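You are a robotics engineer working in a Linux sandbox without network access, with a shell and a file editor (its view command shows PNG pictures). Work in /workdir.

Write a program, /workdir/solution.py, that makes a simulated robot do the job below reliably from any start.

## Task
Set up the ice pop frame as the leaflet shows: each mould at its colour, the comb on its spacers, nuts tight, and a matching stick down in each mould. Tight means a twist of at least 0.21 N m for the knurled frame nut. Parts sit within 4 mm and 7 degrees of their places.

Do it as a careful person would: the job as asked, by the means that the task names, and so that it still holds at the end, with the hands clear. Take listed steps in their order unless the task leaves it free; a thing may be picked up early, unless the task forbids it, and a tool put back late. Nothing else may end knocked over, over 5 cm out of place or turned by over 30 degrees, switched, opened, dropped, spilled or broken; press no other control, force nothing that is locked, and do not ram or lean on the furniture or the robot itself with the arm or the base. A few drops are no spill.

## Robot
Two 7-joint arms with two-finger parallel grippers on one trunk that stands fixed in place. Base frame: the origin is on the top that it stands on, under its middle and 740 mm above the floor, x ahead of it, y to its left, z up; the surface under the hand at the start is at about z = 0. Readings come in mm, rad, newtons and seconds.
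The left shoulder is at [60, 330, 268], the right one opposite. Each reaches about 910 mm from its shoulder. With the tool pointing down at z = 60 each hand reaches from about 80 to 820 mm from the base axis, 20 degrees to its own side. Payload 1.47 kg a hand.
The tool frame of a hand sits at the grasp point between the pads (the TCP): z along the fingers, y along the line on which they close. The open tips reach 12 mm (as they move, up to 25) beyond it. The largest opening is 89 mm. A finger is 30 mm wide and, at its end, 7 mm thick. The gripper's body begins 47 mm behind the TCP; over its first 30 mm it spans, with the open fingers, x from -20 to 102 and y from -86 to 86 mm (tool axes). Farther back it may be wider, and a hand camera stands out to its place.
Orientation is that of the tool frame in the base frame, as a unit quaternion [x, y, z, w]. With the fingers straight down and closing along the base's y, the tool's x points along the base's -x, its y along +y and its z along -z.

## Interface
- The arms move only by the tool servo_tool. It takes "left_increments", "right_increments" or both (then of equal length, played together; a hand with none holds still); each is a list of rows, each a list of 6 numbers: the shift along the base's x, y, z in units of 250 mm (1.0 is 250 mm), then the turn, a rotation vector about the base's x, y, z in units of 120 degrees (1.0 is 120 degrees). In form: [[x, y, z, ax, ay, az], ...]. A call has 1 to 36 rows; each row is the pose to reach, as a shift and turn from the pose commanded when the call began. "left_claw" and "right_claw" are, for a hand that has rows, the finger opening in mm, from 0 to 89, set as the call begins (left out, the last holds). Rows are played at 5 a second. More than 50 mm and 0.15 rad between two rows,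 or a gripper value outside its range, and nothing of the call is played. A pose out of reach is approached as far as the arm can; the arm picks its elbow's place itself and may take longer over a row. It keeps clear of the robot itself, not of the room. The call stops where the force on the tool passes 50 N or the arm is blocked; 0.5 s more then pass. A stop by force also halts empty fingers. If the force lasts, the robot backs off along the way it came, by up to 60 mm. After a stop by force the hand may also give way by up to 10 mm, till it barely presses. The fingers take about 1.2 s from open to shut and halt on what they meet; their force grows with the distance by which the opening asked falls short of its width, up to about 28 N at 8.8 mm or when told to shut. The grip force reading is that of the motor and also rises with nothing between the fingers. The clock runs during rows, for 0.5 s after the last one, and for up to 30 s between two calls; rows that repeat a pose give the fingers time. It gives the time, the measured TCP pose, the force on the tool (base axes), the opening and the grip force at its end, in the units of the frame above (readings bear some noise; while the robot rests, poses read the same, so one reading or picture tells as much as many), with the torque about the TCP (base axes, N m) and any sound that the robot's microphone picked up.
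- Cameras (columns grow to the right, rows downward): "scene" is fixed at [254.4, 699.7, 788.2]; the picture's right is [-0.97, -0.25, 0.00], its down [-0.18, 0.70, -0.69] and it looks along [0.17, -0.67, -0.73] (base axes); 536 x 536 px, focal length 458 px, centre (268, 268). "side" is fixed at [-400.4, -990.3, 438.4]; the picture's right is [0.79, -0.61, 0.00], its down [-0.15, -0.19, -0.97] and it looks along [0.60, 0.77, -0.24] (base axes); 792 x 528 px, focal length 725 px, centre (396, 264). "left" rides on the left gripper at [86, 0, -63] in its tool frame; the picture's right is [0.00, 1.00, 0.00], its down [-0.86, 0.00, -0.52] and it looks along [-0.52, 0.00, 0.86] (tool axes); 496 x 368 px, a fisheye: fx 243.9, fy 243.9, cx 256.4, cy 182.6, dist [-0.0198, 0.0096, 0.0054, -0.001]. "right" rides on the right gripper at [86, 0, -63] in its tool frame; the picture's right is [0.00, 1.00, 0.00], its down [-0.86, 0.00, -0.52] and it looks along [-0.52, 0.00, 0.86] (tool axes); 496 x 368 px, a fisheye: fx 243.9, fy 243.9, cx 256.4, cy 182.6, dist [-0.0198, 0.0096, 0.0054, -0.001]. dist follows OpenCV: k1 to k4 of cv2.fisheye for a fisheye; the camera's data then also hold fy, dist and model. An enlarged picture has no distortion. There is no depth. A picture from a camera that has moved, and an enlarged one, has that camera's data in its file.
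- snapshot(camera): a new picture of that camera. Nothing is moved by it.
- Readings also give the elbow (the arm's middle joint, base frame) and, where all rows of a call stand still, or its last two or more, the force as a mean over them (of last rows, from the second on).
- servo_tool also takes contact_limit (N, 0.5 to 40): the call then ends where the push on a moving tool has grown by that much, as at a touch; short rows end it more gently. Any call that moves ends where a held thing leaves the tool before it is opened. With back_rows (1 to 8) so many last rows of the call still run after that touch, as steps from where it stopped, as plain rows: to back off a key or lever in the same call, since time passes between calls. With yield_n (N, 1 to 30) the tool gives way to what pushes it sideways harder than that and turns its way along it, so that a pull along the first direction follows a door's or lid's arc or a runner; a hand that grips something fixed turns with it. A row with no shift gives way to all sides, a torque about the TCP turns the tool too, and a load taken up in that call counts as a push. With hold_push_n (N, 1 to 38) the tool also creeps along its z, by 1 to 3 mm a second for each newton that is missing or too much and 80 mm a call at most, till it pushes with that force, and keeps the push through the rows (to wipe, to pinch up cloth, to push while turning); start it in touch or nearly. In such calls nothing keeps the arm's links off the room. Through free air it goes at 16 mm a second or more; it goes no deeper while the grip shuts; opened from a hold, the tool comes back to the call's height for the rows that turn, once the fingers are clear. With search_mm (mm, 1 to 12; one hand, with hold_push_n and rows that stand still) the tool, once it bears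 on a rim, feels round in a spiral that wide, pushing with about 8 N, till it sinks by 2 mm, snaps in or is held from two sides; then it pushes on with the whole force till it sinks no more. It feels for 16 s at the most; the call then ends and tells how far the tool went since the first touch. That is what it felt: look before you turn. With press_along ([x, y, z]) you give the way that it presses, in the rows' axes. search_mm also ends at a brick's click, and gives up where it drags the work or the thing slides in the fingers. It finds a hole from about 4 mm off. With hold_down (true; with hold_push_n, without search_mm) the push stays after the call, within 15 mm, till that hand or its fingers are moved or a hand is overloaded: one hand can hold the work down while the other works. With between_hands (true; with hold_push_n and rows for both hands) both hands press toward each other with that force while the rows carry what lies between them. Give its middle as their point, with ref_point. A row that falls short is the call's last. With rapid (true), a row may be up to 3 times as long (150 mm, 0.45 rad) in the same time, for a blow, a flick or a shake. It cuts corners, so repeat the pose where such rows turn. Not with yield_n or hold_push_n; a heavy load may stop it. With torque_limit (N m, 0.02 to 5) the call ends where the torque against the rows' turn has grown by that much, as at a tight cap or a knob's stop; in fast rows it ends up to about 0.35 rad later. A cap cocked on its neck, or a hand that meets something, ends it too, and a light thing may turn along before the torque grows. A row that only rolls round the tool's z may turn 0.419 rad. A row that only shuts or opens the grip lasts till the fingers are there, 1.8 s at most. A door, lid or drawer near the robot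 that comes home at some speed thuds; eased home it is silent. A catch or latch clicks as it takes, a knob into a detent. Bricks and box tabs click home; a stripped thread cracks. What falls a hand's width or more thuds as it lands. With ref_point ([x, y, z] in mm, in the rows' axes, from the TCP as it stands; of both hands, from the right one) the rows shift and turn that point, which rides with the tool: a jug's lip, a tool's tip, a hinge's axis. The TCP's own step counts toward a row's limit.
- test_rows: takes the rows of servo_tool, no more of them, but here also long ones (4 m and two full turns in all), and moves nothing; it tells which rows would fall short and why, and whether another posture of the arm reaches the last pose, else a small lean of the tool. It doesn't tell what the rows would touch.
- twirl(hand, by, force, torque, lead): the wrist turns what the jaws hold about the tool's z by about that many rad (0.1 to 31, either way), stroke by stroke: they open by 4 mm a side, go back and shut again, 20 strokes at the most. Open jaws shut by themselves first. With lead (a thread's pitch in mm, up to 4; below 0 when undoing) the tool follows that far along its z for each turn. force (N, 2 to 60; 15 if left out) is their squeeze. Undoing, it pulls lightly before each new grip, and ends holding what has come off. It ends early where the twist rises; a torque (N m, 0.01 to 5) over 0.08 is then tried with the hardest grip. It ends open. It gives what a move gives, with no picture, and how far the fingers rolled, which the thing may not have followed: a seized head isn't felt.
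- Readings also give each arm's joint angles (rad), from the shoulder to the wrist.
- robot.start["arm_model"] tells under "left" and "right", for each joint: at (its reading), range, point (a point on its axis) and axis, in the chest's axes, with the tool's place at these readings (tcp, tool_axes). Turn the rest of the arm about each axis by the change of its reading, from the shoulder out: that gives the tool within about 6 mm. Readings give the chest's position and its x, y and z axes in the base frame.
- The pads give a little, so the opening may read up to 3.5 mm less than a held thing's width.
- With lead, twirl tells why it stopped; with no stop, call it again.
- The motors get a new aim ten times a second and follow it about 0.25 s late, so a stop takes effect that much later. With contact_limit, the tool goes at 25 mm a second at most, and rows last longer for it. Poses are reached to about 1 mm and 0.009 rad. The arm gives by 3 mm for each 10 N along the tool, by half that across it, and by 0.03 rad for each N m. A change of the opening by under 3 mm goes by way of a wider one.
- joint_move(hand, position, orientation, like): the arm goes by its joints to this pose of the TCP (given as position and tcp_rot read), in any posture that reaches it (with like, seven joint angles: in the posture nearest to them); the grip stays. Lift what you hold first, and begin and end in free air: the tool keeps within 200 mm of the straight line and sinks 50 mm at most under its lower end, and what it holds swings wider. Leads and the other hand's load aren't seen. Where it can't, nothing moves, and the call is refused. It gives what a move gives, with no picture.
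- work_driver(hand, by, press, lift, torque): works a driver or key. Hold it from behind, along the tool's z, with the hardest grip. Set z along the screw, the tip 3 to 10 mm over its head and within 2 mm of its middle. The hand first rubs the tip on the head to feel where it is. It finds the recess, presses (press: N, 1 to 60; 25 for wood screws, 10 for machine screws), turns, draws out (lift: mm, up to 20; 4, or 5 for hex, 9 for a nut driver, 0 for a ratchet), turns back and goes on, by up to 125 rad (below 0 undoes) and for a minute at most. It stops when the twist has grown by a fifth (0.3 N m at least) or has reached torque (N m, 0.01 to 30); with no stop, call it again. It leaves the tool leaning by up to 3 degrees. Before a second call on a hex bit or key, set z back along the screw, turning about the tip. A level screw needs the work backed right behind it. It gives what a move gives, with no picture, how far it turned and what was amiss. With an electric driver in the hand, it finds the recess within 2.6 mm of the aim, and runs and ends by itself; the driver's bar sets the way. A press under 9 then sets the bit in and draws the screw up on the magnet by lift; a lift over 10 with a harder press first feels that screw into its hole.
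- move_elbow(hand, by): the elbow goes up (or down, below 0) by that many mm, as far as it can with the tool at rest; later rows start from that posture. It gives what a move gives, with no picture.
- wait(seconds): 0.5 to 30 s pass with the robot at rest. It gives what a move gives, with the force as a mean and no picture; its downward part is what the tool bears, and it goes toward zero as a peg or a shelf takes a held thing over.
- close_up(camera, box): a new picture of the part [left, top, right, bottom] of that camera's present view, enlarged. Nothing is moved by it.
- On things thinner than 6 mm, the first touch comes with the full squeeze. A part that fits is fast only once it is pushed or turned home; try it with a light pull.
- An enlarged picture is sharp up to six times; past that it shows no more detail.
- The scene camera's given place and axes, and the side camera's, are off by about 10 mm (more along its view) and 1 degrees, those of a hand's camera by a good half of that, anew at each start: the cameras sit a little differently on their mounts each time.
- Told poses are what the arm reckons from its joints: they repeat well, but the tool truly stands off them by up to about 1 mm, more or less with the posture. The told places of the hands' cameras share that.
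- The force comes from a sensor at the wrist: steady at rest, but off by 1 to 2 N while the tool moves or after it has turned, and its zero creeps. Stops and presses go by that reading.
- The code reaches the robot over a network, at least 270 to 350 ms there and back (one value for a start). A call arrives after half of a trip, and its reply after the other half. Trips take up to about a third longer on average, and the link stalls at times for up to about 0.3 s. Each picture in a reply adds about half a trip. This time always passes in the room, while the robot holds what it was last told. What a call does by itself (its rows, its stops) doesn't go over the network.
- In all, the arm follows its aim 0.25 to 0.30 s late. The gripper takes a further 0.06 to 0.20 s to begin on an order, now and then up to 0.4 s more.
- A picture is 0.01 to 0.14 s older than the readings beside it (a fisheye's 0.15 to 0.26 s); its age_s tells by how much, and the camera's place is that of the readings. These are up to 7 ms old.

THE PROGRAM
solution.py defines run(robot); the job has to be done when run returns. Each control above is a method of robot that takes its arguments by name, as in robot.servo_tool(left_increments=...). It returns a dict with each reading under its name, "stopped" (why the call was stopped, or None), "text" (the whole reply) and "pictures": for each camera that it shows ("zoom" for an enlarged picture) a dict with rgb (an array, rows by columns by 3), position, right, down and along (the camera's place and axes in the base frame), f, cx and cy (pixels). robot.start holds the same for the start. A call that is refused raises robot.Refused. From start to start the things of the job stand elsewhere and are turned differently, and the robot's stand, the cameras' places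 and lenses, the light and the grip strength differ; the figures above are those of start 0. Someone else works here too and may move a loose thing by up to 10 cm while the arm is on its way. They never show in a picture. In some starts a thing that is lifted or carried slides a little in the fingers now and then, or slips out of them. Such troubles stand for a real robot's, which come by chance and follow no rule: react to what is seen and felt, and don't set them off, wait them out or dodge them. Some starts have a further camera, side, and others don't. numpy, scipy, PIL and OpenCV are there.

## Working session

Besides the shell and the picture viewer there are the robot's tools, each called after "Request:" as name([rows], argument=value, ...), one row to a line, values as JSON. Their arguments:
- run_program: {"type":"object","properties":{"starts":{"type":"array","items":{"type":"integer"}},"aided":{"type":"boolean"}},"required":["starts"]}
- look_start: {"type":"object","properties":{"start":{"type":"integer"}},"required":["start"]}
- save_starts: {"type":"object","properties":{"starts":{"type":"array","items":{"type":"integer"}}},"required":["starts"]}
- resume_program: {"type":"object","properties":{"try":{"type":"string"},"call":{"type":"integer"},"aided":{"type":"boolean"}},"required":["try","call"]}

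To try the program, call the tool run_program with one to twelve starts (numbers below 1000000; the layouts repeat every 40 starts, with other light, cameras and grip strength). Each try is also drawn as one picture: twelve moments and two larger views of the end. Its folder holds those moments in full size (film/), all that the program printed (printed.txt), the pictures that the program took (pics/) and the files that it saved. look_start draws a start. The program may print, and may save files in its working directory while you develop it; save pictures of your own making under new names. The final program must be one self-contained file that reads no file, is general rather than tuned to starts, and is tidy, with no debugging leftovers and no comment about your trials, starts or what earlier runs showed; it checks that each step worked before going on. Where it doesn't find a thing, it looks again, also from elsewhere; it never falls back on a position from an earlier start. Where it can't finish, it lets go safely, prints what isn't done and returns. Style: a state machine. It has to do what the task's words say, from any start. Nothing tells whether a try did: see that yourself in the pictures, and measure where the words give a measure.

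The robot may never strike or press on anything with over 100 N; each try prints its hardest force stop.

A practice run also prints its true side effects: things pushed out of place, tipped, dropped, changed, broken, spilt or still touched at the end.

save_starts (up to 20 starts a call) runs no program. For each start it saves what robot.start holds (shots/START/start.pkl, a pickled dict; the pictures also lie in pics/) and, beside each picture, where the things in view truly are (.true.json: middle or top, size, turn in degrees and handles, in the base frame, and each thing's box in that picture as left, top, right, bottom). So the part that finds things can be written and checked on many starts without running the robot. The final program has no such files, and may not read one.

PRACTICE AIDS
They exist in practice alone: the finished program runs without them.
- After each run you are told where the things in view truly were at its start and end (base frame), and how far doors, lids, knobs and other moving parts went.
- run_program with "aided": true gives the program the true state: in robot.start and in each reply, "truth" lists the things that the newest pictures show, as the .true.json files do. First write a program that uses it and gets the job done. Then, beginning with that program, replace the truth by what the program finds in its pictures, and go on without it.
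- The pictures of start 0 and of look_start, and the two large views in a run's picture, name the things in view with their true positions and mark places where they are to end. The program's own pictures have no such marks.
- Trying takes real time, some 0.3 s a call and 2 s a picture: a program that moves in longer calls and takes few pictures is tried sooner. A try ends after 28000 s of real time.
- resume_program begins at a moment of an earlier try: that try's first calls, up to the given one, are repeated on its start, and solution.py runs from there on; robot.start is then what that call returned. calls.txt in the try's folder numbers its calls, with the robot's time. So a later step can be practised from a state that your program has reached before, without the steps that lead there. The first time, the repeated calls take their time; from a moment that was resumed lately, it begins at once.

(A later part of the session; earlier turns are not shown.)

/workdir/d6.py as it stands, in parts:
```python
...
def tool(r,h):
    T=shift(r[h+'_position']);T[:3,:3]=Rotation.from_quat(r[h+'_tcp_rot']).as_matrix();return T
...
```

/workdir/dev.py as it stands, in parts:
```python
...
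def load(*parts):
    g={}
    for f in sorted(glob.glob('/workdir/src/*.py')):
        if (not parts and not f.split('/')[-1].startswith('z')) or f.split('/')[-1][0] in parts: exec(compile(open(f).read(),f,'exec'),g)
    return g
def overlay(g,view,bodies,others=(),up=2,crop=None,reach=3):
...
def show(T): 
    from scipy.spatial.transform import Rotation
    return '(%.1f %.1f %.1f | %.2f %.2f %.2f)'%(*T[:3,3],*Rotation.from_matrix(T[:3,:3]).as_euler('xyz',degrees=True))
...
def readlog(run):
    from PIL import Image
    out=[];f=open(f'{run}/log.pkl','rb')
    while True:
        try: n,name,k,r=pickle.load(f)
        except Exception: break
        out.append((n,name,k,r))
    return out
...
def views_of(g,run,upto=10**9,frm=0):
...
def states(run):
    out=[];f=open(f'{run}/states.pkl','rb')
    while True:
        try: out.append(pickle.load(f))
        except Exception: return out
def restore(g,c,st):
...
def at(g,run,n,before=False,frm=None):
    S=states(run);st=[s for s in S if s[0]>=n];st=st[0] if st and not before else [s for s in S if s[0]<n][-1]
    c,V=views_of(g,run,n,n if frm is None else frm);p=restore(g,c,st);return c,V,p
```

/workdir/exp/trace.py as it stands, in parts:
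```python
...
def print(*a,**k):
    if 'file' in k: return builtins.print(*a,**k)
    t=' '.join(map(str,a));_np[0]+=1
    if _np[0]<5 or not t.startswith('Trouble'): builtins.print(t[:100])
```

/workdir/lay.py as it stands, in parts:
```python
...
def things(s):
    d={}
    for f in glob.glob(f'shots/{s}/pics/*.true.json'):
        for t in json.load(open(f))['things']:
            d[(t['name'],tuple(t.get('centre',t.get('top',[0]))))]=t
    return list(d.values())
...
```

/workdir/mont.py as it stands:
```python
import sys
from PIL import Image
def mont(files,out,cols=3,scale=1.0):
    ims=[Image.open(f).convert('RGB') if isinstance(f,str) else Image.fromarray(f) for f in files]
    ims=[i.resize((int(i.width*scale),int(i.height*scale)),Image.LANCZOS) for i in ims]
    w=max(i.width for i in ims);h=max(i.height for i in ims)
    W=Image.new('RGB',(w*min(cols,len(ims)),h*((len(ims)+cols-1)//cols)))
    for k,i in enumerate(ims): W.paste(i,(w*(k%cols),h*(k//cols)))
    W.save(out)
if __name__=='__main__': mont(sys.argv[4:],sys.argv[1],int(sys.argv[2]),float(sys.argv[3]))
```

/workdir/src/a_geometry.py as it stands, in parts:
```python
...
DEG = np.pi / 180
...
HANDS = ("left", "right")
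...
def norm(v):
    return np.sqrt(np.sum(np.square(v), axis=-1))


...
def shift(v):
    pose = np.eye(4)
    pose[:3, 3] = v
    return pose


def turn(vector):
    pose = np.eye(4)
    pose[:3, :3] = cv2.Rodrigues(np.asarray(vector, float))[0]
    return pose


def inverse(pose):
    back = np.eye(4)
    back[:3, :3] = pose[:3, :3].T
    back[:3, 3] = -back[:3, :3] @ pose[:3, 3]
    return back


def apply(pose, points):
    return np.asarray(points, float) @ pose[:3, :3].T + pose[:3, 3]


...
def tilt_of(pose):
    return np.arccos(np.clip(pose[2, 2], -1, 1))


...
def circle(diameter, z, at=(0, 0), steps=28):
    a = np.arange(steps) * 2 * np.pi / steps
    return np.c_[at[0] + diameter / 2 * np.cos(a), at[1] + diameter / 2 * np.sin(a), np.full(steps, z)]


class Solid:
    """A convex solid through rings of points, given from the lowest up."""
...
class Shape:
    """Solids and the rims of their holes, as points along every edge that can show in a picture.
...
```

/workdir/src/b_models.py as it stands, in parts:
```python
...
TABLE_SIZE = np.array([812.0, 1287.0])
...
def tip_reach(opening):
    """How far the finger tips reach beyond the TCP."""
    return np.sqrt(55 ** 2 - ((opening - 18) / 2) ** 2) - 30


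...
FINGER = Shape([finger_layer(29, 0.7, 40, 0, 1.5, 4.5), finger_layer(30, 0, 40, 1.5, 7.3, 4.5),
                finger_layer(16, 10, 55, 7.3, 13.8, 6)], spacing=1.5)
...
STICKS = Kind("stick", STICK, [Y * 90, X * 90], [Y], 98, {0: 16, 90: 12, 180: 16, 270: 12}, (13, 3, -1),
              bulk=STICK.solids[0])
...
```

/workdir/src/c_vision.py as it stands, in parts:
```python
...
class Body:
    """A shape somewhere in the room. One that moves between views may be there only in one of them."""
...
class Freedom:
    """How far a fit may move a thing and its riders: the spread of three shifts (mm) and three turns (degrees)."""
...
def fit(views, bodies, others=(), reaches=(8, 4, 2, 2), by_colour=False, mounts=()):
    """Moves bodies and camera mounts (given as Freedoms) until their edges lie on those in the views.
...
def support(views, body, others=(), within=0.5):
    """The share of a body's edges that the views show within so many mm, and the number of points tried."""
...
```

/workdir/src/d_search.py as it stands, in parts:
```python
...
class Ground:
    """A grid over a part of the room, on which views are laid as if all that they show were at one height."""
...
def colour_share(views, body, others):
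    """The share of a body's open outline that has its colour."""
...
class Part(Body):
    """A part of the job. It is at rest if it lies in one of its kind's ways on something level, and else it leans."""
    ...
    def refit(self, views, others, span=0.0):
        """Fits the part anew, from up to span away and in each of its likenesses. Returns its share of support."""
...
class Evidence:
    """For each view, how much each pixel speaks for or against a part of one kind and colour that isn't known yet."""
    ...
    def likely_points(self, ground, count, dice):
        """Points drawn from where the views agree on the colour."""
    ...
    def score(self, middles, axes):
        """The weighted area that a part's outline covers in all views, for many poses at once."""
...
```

Request:
resume_program(try="016_start4", call=423)

```text
start 4: the program ran to its end; ended at 1132 s after 121 calls; force stops 0; side effects: none; picture: runs/020_start4/film.png
truly, at the start (base frame, mm): ice pop frame middle [351.0, -19.0, 65.0], turned -95.0 degrees; orange pop mould middle [605.0, 225.0, 42.0], turned -30.0 degrees; pink pop mould middle [317.0, 225.0, 50.0], turned -90.0 degrees; green pop mould middle [281.0, 414.0, 42.0], turned -55.0 degrees; orange pop mould middle [317.0, 285.0, 50.0], turned -90.0 degrees; green pop mould middle [507.0, 199.0, 42.0], turned 71.0 degrees; pink pop mould middle [388.0, 451.0, 42.0], turned -31.0 degrees; orange pop stick middle [321.0, -400.0, 62.0], turned -101.0 degrees; pink pop stick middle [390.0, -365.0, 62.0], turned -101.0 degrees; green pop stick middle [380.0, -412.0, 62.0], turned -101.0 degrees; orange pop stick middle [399.0, -318.0, 62.0], turned -101.0 degrees; green pop stick middle [340.0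, -306.0, 62.0], turned -101.0 degrees; pink pop stick middle [331.0, -353.0, 62.0], turned -101.0 degrees; stick comb middle [214.0, -14.0, 6.0], turned -102.0 degrees; spacer middle [118.0, 157.0, 11.0], turned -55.0 degrees; spacer middle [73.0, -175.0, 11.0], turned -171.0 degrees
truly, at the end (base frame, mm): ice pop frame middle [351.0, -19.0, 65.0], turned -95.0 degrees; orange pop mould middle [349.0, -43.0, 52.0], turned -95.0 degrees; pink pop mould middle [340.0, -138.0, 52.0], turned -95.0 degrees; green pop mould middle [354.0, 4.0, 52.0], turned -95.0 degrees; orange pop mould middle [362.0, 101.0, 52.0], turned -95.0 degrees; green pop mould middle [345.0, -91.0, 52.0], turned 85.0 degrees; pink pop mould middle [358.0, 52.0, 52.0], turned -95.0 degrees; orange pop stick middle [321.0, -400.0, 62.0], turned -101.0 degrees; pink pop stick middle [390.0, -365.0, 62.0], turned -101.0 degrees; green pop stick middle [380.0, -412.0, 62.0], turned -101.0 degrees; orange pop stick middle [362.0, 102.0, 96.0], turned -95.0 degrees; green pop stick middle [340.0, -306.0, 62.0], turned -101.0 degrees; pink pop stick middle [331.0, -353.0, 62.0], turned -101.0 degrees; stick comb middle [352.0, -18.0, 108.0], turned -95.0 degrees; spacer middle [367.0, 150.0, 91.0], turned -125.0 degrees; spacer middle [336.0, -188.0, 91.0], turned -133.0 degrees
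```

```bash
cd /workdir && awk '/roll/{printf "%s:%s%s  ",$5,$6,($8=="[]"?"":$0)} !/roll/{print}' runs/020_start4/notes.txt; python3 mont.py v/b.png 4 0.6 runs/020_start4/pics/*_zoom.png
```

```text
  7  1015 grip 27.9 [ 0.04  0.05 -0.07]
-93.89:-0.18  -92.27:-0.13  -90.41:-0.09  -88.54:-0.11  -86.76:-0.11  -84.89:-0.06  -83.35:-0.05  -81.49:-0.04  -79.77:-0.01  -78.07:0.04  -76.35:-0.09  -75.05:-0.17  -73.33:-0.28  -71.45:-0.24  -69.80:-0.28  -68.24:-0.15  -66.33:-0.21  -64.58:-0.1  -62.67:-0.18  -61.18:-0.15  -59.33:-0.05  -57.64:-0.13  -55.54:-0.11  -54.16:-0.07  -52.36:-0.09  -50.67:-0.04  -48.93:-0.05  -47.18:-0.04  -45.28:-0.05  -43.79:-0.04  -44.92:0.05  -46.92:0.05  -48.41:0.07  -50.05:0.06  -52.10:0.08  -53.59:0.08  -55.28:0.09  -56.87:0.14  -58.92:0.06  -60.26:0.15  -62.10:0.09  -63.76:0.1  -65.60:0.13  -67.25:0.23  -68.65:0.24  -70.46:0.33  -72.02:0.33  -73.74:0.27  -75.62:0.38  -77.09:0.41  -78.80:0.46  -80.34:0.35  -82.13:0.48  -84.00:0.56  -85.54:0.61  -87.25:0.6  -89.35:0.4  -90.81:0.43  -92.75:0.36  -94.46:0.44  -96.16:0.37  -97.87:0.37  -99.66:0.34  -101.61:0.3  -103.40:0.29  -104.95:0.31  -106.51:0.23  -108.55:0.26  -110.36:0.15  -112.17:0.17  -113.67:0.17  -115.42:0.16  -117.33:0.11  -119.23:0.1  -120.57:0.04  -122.26:0.06  -124.05:-0.01  -125.90:-0.02  -127.79:-0.04  -129.43:0.13  -130.56:0.23  -132.35:0.43  -133.74:0.43  -135.23:0.59  -137.29:0.48  -139.04:0.4  -140.85:0.37  -142.66:0.4  -144.25:0.36  -146.17:0.32  -147.84:0.26  -149.73:0.33  -151.29:0.22  -152.93:0.23  -153.65:0.2  -153.65:0.22  -153.76:0.07  -153.76:0.17  -153.76:0.13  -153.76:0.07  -153.87:0.1  -153.87:0.11  -153.87:0.11  -153.87:-0.01  -153.87:0.09  
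```

View /workdir/v/b.png

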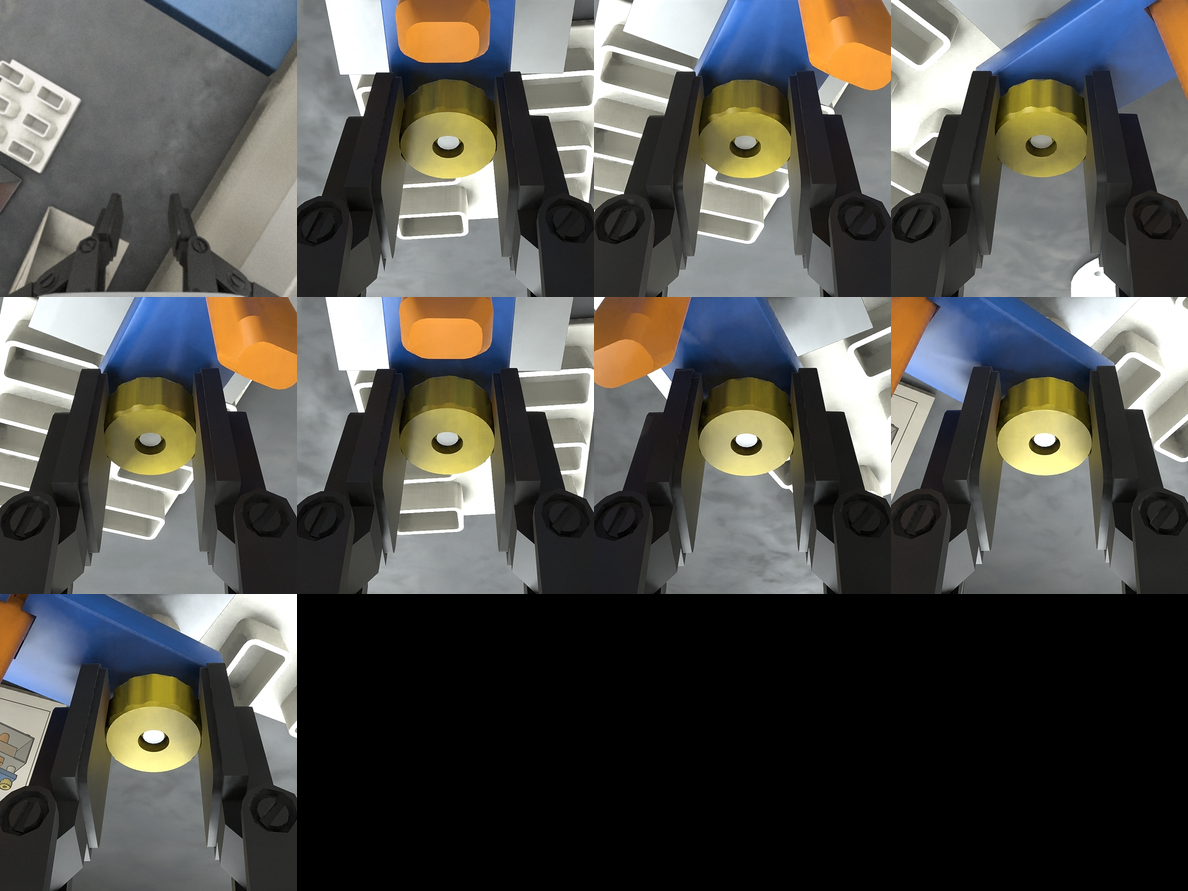

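```bash
cd /workdir && grep survey runs/016_start*/notes.txt | cut -c1-260; cat d12.py; python3 - <<'E'
from dev import *
for run in ('runs/016_start4','runs/016_start11'):
  L=readlog(run);n0=states(run)[0][0]
  print(''.join(k['camera'][0] for n,name,k,r in L if name=='close_up' and n<=n0),n0)
  for n,name,k,r in L:
    if name=='twirl': print(n,k['hand'],r[k['hand']+'_joint angles'][2],r[k['hand']+'_joint angles'][6],end=' | ')
E
```

```text
runs/016_start11/notes.txt: 54    92 survey cpu 20 (349.7 65.0 0.0|0.0 0.0 -90.1) (2.2 1.0 -7.5|0.2 -0.2 -0.2) (-3.1 0.1 -7.5|0.1 0.1 0.3) missing 0 [] []
runs/016_start4/notes.txt: 66   128 survey cpu 28 (351.4 -18.1 0.0|-0.0 0.0 -94.8) (2.3 -0.1 -5.9|0.7 0.2 -0.2) (3.2 1.6 -4.3|-0.2 0.4 0.3) missing 0 [] ['pink mould(315.7 227.2 114.4|176.6 2.4 -88.4)']
from dev import *
import sys
g=load();globals().update(g);run=sys.argv[1]
S=states(run);c,V=views_of(g,run);restore(g,c,S[0]);print([show(a.mount.pose) for a in c.arms])
for v in V[9:]:
    st=[s for s in S if s[0]>=v.n]
    if not st: break
    p=restore(g,c,st[0])
    if st[0][1] not in('survey','aim','check'): continue
    F=c.frame;sh,n=support([v],F,c.things,.8)
    if n<150: continue
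    fit([v],[Freedom(F,(4,4,4,0,0,2),riders=c.riders)],c.things,(6,3,2,2));a=show(F.pose);s1=support([v],F,c.things,.3)[0]
    fit([v],[Freedom(F,(4,4,4,2,2,2),axes=v.tool,riders=c.riders)],c.things,(3,2,2))
    print(v.n,st[0][1],v.arm.hand,a,'%.2f'%s1,'| tilt in tool',np.round((v.tool[:3,:3].T@lean_between(Z,F.pose[:3,2]))/DEG,2)[:2],'%.2f'%support([v],F,c.things,.3)[0],n,'yaw %.0f'%(heading(v.tool[:3,0])/DEG))
rlrllrlrllrlllrrrr 66
299 left 0.672 -2.552 | 301 left 0.52 -1.182 | 303 left 0.85 -2.775 | 305 left 0.712 -1.946 | 330 right 0.222 1.038 | 332 right -0.023 2.695 | 334 right 0.199 1.34 | 336 right 0.428 -0.005 | 338 right 0.414 0.072 | lrlrlrrlrlllrrr 54
243 left 0.442 -0.389 | 245 left 0.71 -2.019 | 247 left 0.595 -0.646 | 249 left 0.848 -2.262 | 251 left 0.679 -1.377 | 290 left -0.344 -1.257 | 292 left -0.614 -2.827 | 294 left -0.353 -1.552 | 296 left -0.77 -3.032 | 298 left -0.761 -2.381 | 
```

```bash
cd /workdir && python3 d12.py runs/016_start4 2>&1 | head -32 | cut -c1-150; cat > d18.py <<'E'
from dev import *
import sys
g=load();globals().update(g);run=sys.argv[1]
S=states(run);c,V=views_of(g,run,int(sys.argv[2]));restore(g,c,S[0])
for h in HANDS:
  print(h)
  for v in V[9:]:
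    if v.arm.hand!=h: continue
    B=[Body(FINGER,b.pose,only_in=v) for b in v.robot_bodies if b.shape is FINGER];P=[b.pose for b in B];s0=np.mean([support([v],b,[],.3)[0] for b in B])
    if support([v],B[0],[])[1]<40: continue
    fit([v],[Freedom(b,(2,2,.01,0,0,0),axes=v.tool) for b in B],[],(6,3,2,2))
    print('%d w%.0f %.2f'%(v.n,v.opening,s0),*[np.round((inverse(v.tool)@b.pose-inverse(v.tool)@p)[:2,3],1) for b,p in zip(B,P)],end=' | ')
E
python3 d18.py runs/016_start4 360
```

```text
['(2.3 -0.1 -5.9 | 0.70 0.16 -0.24)', '(3.2 1.6 -4.3 | -0.18 0.35 0.32)']
36 survey right (351.9 -18.1 0.5 | -0.00 0.00 -94.79) 0.97 | tilt in tool [0.09 0.14] 0.97 1251 yaw -90
43 survey left (350.6 -18.2 -0.2 | -0.00 0.00 -94.87) 0.92 | tilt in tool [ 0.34 -0.4 ] 0.92 1135 yaw 30
46 survey left (351.8 -18.2 -0.0 | -0.00 0.00 -94.73) 0.81 | tilt in tool [-0.07 -0.44] 0.81 1336 yaw -30
49 survey left (351.2 -18.9 1.3 | -0.00 0.00 -94.73) 0.90 | tilt in tool [ 0.25 -0.57] 0.89 1016 yaw -150
57 survey right (351.6 -17.9 -0.1 | -0.00 0.00 -94.80) 0.88 | tilt in tool [-0.01 -0.01] 0.88 1311 yaw -60
60 survey right (351.6 -18.2 -0.3 | -0.00 0.00 -94.76) 0.86 | tilt in tool [ 0.06 -0.2 ] 0.87 1247 yaw -0
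63 survey right (352.1 -18.1 -0.5 | -0.00 0.00 -94.85) 0.92 | tilt in tool [-0.14  0.01] 0.91 1197 yaw 120
66 survey right (352.2 -17.9 -0.7 | -0.00 0.00 -94.98) 0.89 | tilt in tool [ 0.04 -0.31] 0.89 1183 yaw -180
79 aim right (351.9 -18.3 -0.4 | -0.00 0.00 -94.82) 0.90 | tilt in tool [0.08 0.05] 0.91 813 yaw 85
80 aim right (351.8 -18.2 -0.4 | -0.00 0.00 -94.82) 0.87 | tilt in tool [0.08 0.16] 0.92 495 yaw 85
84 check right (352.2 -18.2 -0.6 | -0.00 0.00 -94.85) 0.83 | tilt in tool [ 0.08 -0.05] 0.83 463 yaw 85
128 aim left (351.3 -18.7 -0.8 | -0.00 0.00 -94.84) 0.94 | tilt in tool [-0.3   0.03] 0.93 462 yaw -95
129 aim left (351.3 -18.5 -1.2 | -0.00 0.00 -94.83) 0.96 | tilt in tool [-0.25  0.04] 0.95 329 yaw -95
133 check left (351.2 -18.7 -1.5 | -0.00 0.00 -94.87) 0.93 | tilt in tool [-0.06 -0.13] 0.92 403 yaw -95
152 aim left (350.7 -18.0 -0.5 | -0.00 0.00 -94.84) 0.88 | tilt in tool [1.18 0.09] 0.84 278 yaw 85
153 aim left (350.5 -18.1 -0.9 | -0.00 0.00 -94.82) 0.92 | tilt in tool [0.64 0.08] 0.88 214 yaw 85
157 check left (350.6 -18.1 -1.2 | -0.00 0.00 -94.84) 0.90 | tilt in tool [0.27 0.11] 0.92 305 yaw 85
189 aim left (351.5 -18.7 -0.8 | -0.00 0.00 -94.91) 0.96 | tilt in tool [-0.25  0.27] 0.97 333 yaw -95
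190 aim left (351.4 -18.6 -1.0 | -0.00 0.00 -94.92) 0.94 | tilt in tool [-0.2   0.18] 0.96 268 yaw -95
194 check left (351.8 -18.3 -1.3 | -0.00 0.00 -94.84) 0.93 | tilt in tool [-0.11 -0.1 ] 0.92 253 yaw -95
205 aim left (351.5 -18.5 -1.2 | -0.00 0.00 -94.88) 0.92 | tilt in tool [0.2  0.08] 0.92 340 yaw -95
206 aim left (351.4 -18.4 -1.4 | -0.00 0.00 -94.86) 0.94 | tilt in tool [0.15 0.09] 0.93 221 yaw -95
210 check left (351.5 -18.5 -1.7 | -0.00 0.00 -94.90) 0.97 | tilt in tool [0.06 0.02] 0.97 179 yaw -95
221 aim left (351.2 -18.6 -0.8 | -0.00 0.00 -94.89) 0.90 | tilt in tool [0.03 0.04] 0.89 298 yaw -95
222 aim left (351.2 -18.6 -1.0 | -0.00 0.00 -94.88) 0.89 | tilt in tool [-0.06  0.11] 0.89 252 yaw -95
237 aim left (350.9 -18.4 -0.9 | -0.00 0.00 -95.08) 0.90 | tilt in tool [-0.08 -0.26] 0.90 198 yaw -95
242 check left (351.2 -18.1 -1.0 | -0.00 0.00 -94.97) 0.86 | tilt in tool [-0.11  0.06] 0.85 175 yaw -95
257 aim right (351.6 -18.4 -0.3 | -0.00 0.00 -94.73) 0.88 | tilt in tool [0.   0.14] 0.88 186 yaw 70
262 check right (351.8 -17.9 -0.2 | -0.00 0.00 -94.73) 0.92 | tilt in tool [0.05 0.09] 0.91 171 yaw 71
275 aim right (352.1 -17.3 -0.0 | -0.00 0.00 -94.82) 0.99 | tilt in tool [ 0.36 -0.07] 0.99 181 yaw 85
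280 check right (352.1 -18.1 -0.3 | -0.00 0.00 -94.81) 0.92 | tilt in tool [0.02 0.08] 0.93 325 yaw 85
left
33 w89 0.41 [0.2 0.5] [ 0.8 -0.4] | 43 w89 0.34 [-0.9 -0.3] [ 0.8 -0.2] | 46 w89 0.54 [-0.5 -0.1] [-1.2 -0.8] | 49 w89 0.48 [-0.5  0.5] [-0.2 -0. ] | 91 w70 0.39 [ 2.2 -0.7] [ 1.5 -0.2] | 102 w8 0.44 [-1.  -0.4] [ 0.5 -0.3] | 105 w8 0.21 [ 0.8 -0.8] [ 1.6 -0.5] | 108 w8 0.61 [ 0.3 -0.5] [-0.1 -0.3] | 121 w70 0.64 [-0.5  0.1] [-0.7  0. ] | 128 w56 0.37 [-0.4 -0.2] [-0.2  0.7] | 129 w56 0.34 [-0.3 -0.4] [-0.3  0.5] | 133 w70 0.76 [0.  0.1] [-0.3  0. ] | 136 w70 0.55 [-0.5  0.3] [0.4 0.5] | 139 w70 0.36 [ 1.3 -0.4] [ 0.2 -0.2] | 142 w70 0.37 [ 0.5 -0.5] [0.1 0.3] | 145 w70 0.41 [0.4 0.4] [0.8 0.5] | 152 w56 0.36 [-1.1 -0.1] [1.9 0.2] | 153 w56 0.39 [-1.4 -0.1] [1.6 0.2] | 157 w70 0.26 [ 2.5 -0.9] [0.5 0.4] | 161 w70 0.58 [0.5 0. ] [ 0.6 -0.1] | 172 w8 0.63 [-1. -0.] [-0.7 -0.4] | 175 w8 0.28 [-0.4 -0.6] [ 0.9 -0.5] | 178 w8 0.68 [ 1.  -0.1] [0.6 0.1] | 182 w70 0.72 [-0.5  0.2] [-0.7 -0.1] | 189 w56 0.36 [-0.4 -0.2] [-0.4  0.6] | 190 w56 0.40 [ 0.2 -0.6] [0.8 0.2] | 194 w70 0.77 [-0.5  0. ] [-0.5 -0.1] | 198 w70 0.69 [0. 0.] [-0.2 -0.3] | 205 w56 0.38 [ 0.1 -0.3] [1.2 0.8] | 206 w56 0.45 [-0.3 -0.2] [0.9 0.6] | 210 w70 0.77 [0.1 0.2] [-0.3 -0. ] | 214 w70 0.63 [-0.2  0.3] [-0.4  0. ] | 221 w56 0.42 [-0.3 -0.3] [0.4 0.3] | 222 w56 0.43 [-0.2 -0.5] [0.3 0.1] | 226 w70 0.36 [0.5 0.4] [0.3 0.5] | 230 w34 0.64 [-0.3 -0. ] [-0.3 -0.3] | 237 w20 0.45 [-1.1  0.3] [-0.5  0.7] | 238 w20 0.67 [0.  0.2] [-0.1  0.2] | 242 w34 0.63 [-1.3  0.2] [-0.7  0. ] | 289 w42 0.70 [-0.5  0.2] [-0.3  0.1] | 296 w28 0.48 [-1.3  0.2] [0.  0.6] | 297 w28 0.61 [-0.  -0.2] [-0.1 -0.1] | 300 w41 0.52 [ 0.6 -0.1] [ 1.5 -0. ] | 302 w39 0.43 [-1.   0.6] [-0.2  0.3] | 304 w39 0.40 [ 1.2 -0.4] [ 0.4 -0.4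] | 306 w0 0.24 [-0.9 -0.4] [1.4 0.5] | 309 w42 0.58 [0.5 0.2] [0.8 0.3] | right
36 w89 0.36 [-0.2  0.7] [0.1 0.8] | 57 w89 0.56 [-0.9  0.6] [-0.4  0.2] | 60 w89 0.50 [-0.3 -0.5] [ 0.2 -0.3] | 63 w89 0.42 [0.9 0.1] [ 1.1 -0.3] | 66 w89 0.36 [0.6 0.5] [0.9 0.7] | 72 w70 0.34 [ 1.  -0.9] [0.5 0.3] | 79 w56 0.35 [ 0.7 -0.3] [1.9 0.3] | 80 w56 0.26 [ 0.7 -0.3] [2.  0.3] | 84 w70 0.34 [ 1.2 -0.6] [ 1.3 -0.2] | 111 w70 0.58 [ 0.  -0.5] [ 0.4 -0.2] | 114 w70 0.48 [ 0.7 -0.7] [2.3 0.4] | 117 w70 0.36 [ 0.8 -0.9] [2.9 0.4] | 250 w34 0.41 [ 0.1 -0.4] [ 0.3 -0.2] | 257 w18 0.49 [-0.1 -0.6] [ 0.6 -0.1] | 258 w18 0.48 [-0.1 -0.2] [ 0.9 -0.1] | 262 w34 0.18 [ 0.3 -0.5] [ 1.1 -0.7] | 268 w50 0.64 [ 1.2 -0.2] [0.9 0. ] | 275 w36 0.43 [ 1.2 -1.1] [ 1.6 -0.4] | 276 w36 0.24 [-2.4  0.3] [ 1.5 -0.5] | 280 w50 0.56 [ 1.4 -0.4] [ 1.3 -0.2] | 319 w42 0.64 [-0.1 -0.2] [-0.4 -0.1] | 327 w28 0.41 [-1.9 -0.8] [-0.6 -0.2] | 328 w28 0.57 [ 0.2 -0.3] [-0.3  0. ] | 331 w42 0.44 [ 0.4 -0.5] [ 0.8 -0.4] | 333 w42 0.30 [0.7 0.4] [-0.1  0.4] | 335 w42 0.44 [ 0.  -0.6] [ 0.7 -0.1] | 337 w41 0.57 [ 0.3 -0.3] [ 0.9 -0.1] | 339 w39 0.27 [ 0.7 -0.8] [ 1.4 -0.4] | 342 w42 0.23 [ 0.7 -0.9] [ 1.8 -0.5] | 346 w30 0.48 [ 0.4 -0.1] [ 0.8 -0.3] | 353 w16 0.50 [-0.7 -0.7] [0.2 0.2] | 354 w16 0.41 [-0.  -0.4] [0.2 0.1] | 358 w30 0.23 [ 0.7 -0.6] [ 1.2 -0.3] | 
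```

```bash
cd /workdir && cat > d19.py <<'E'
from dev import *
g=load();globals().update(g)
cases=[('runs/016_start4',297),('runs/016_start4',328)]+[('runs/016_start11',n) for n in (225,241,272,288)]
D=[]
for run,n in cases:
    c,V,p=at(g,run,n,True,n-1);D.append((c,V,p,p.pose))
def mk(top,band,ch,h):
    return Shape([Solid(circle(top,6),circle(band,6+ch),circle(band,h-ch),circle(top,h)) if ch else Solid(circle(band,6),circle(band,h)),Solid(circle(18,0),circle(18,6))],[(circle(8.4,h),Z)]+([(circle(top,h),Z)] if ch else []),spacing=1.6)
ims=[]
for var in [(0,27.6,0,17.8),(0,27,0,17.8),(0,26.5,0,18),(26,27.2,1.5,18),(26,27.6,1.5,18),(26,27,1,18),(25.6,27.4,1.5,18)]:
    sh=mk(*var);out=[]
    for c,V,p,P in D:
        p.shape=sh;p.pose=P;pads=V[0].tool@shift(Z*(tip_reach(28)-7));sight=pads@turn(Y*-46*DEG)
        fit(V,[Freedom(p,(3,.5,.1,.3,.3,.3),sight)],c.things,(10,6,3,2,2));s0=support(V,p,c.things,.3)[0];P1=p.pose
        fit(V,[Freedom(p,(3,.5,2,.3,4,.3),sight)],c.things,(10,6,3,2,2));s1=support(V,p,c.things,.3)[0]
        out.append('%.2f %.2f z%.1f t%.1f'%(s0,s1,(p.pose-P)[2,3],tilt_of(p.pose)/DEG))
        if var==(26,27.2,1.5,18): p.pose=P1;ims.append(overlay(g,V[1],[p],c.things,crop=400))
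    print(var,' | '.join(out))
mont(ims,'v/a.png',3,1)
E
python3 d19.py
```

```text
(0, 27.6, 0, 17.8) 0.54 0.87 z-2.6 t2.4 | 0.72 0.84 z-0.5 t2.5 | 0.78 0.84 z0.5 t1.1 | 0.74 0.75 z0.0 t1.6 | 0.83 0.85 z-0.0 t0.8 | 0.66 0.82 z-0.7 t3.0
(0, 27, 0, 17.8) 0.74 0.87 z-1.9 t1.8 | 0.80 0.89 z0.8 t2.3 | 0.86 0.88 z0.7 t1.1 | 0.75 0.82 z0.4 t2.1 | 0.87 0.86 z0.1 t0.5 | 0.70 0.83 z0.7 t2.7
(0, 26.5, 0, 18) 0.87 0.89 z-1.9 t0.9 | 0.83 0.88 z0.6 t1.3 | 0.90 0.86 z0.2 t0.5 | 0.80 0.84 z0.3 t1.2 | 0.88 0.87 z-0.3 t0.6 | 0.79 0.80 z-0.6 t0.9
(26, 27.2, 1.5, 18) 0.93 0.93 z-1.3 t0.4 | 0.86 0.91 z0.3 t0.2 | 0.92 0.91 z0.3 t0.1 | 0.83 0.84 z0.3 t0.1 | 0.93 0.93 z-0.1 t0.7 | 0.84 0.89 z0.6 t0.5
(26, 27.6, 1.5, 18) 0.90 0.91 z-1.4 t0.3 | 0.87 0.90 z0.3 t0.3 | 0.92 0.91 z0.3 t0.1 | 0.84 0.87 z0.3 t0.2 | 0.93 0.91 z-0.2 t0.8 | 0.83 0.88 z0.5 t0.5
(26, 27, 1, 18) 0.93 0.93 z-1.3 t0.4 | 0.86 0.90 z0.4 t0.3 | 0.92 0.91 z0.3 t0.1 | 0.84 0.85 z0.2 t0.1 | 0.93 0.92 z-0.1 t0.7 | 0.81 0.88 z0.6 t0.6
(25.6, 27.4, 1.5, 18) 0.88 0.88 z-0.2 t0.4 | 0.74 0.89 z1.4 t0.3 | 0.90 0.90 z0.5 t0.3 | 0.82 0.86 z1.1 t0.3 | 0.92 0.91 z-0.2 t0.9 | 0.69 0.85 z1.7 t0.5
```

View /workdir/v/a.png

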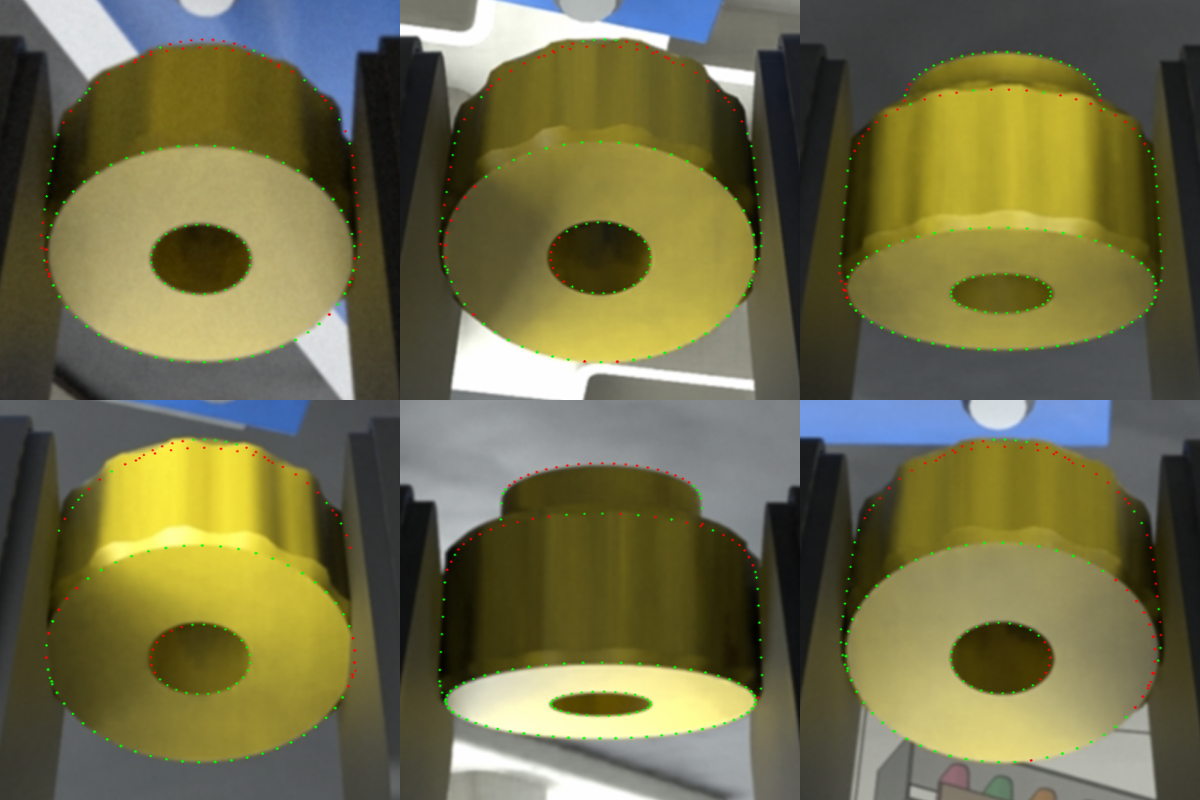

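```bash
cd /workdir && cat > d20.py <<'E'
from dev import *
g=load();globals().update(g)
run='runs/016_start4'
c,V,p=at(g,run,369,True,359);c.things.remove(p);print(len(V),p,show(p.pose))
kind,colour=STICKS,'orange';true=shift(-Z*4.5)@p.pose
ev=Evidence(V,kind,colour,c.things)
print('score at truth',ev.score(apply(true,kind.middle)[None],true[None,:3,:3]),0.17*kind.area)
q=Part(kind,colour,true);print(q.refit(V,c.things),show(q.pose),colour_share(V,q,c.things))
m=ev.likely_points(Ground(c.table.pose,TABLE_SIZE,5.0),500,np.random.default_rng(0));print((norm(m-apply(true,kind.middle))<25).sum(),np.median(m,0))
mont([np.uint8(np.clip(v.rgb*0.5+np.dstack([w>0,w>0,w>0.7])*127,0,255)) for v,w in zip(V,ev.weights)],'v/a.png',3,1)
E
python3 d20.py
```

```text
3 orange stick (361.7 101.2 41.5 | -0.20 -0.05 84.99)
score at truth [-58.12239479] 433.47152310919995
0.8771428571428571 (361.8 102.5 37.0 | -0.23 -0.05 85.28) 0.9715639810426541
0 [566.87372721 114.38494267 116.        ]
```

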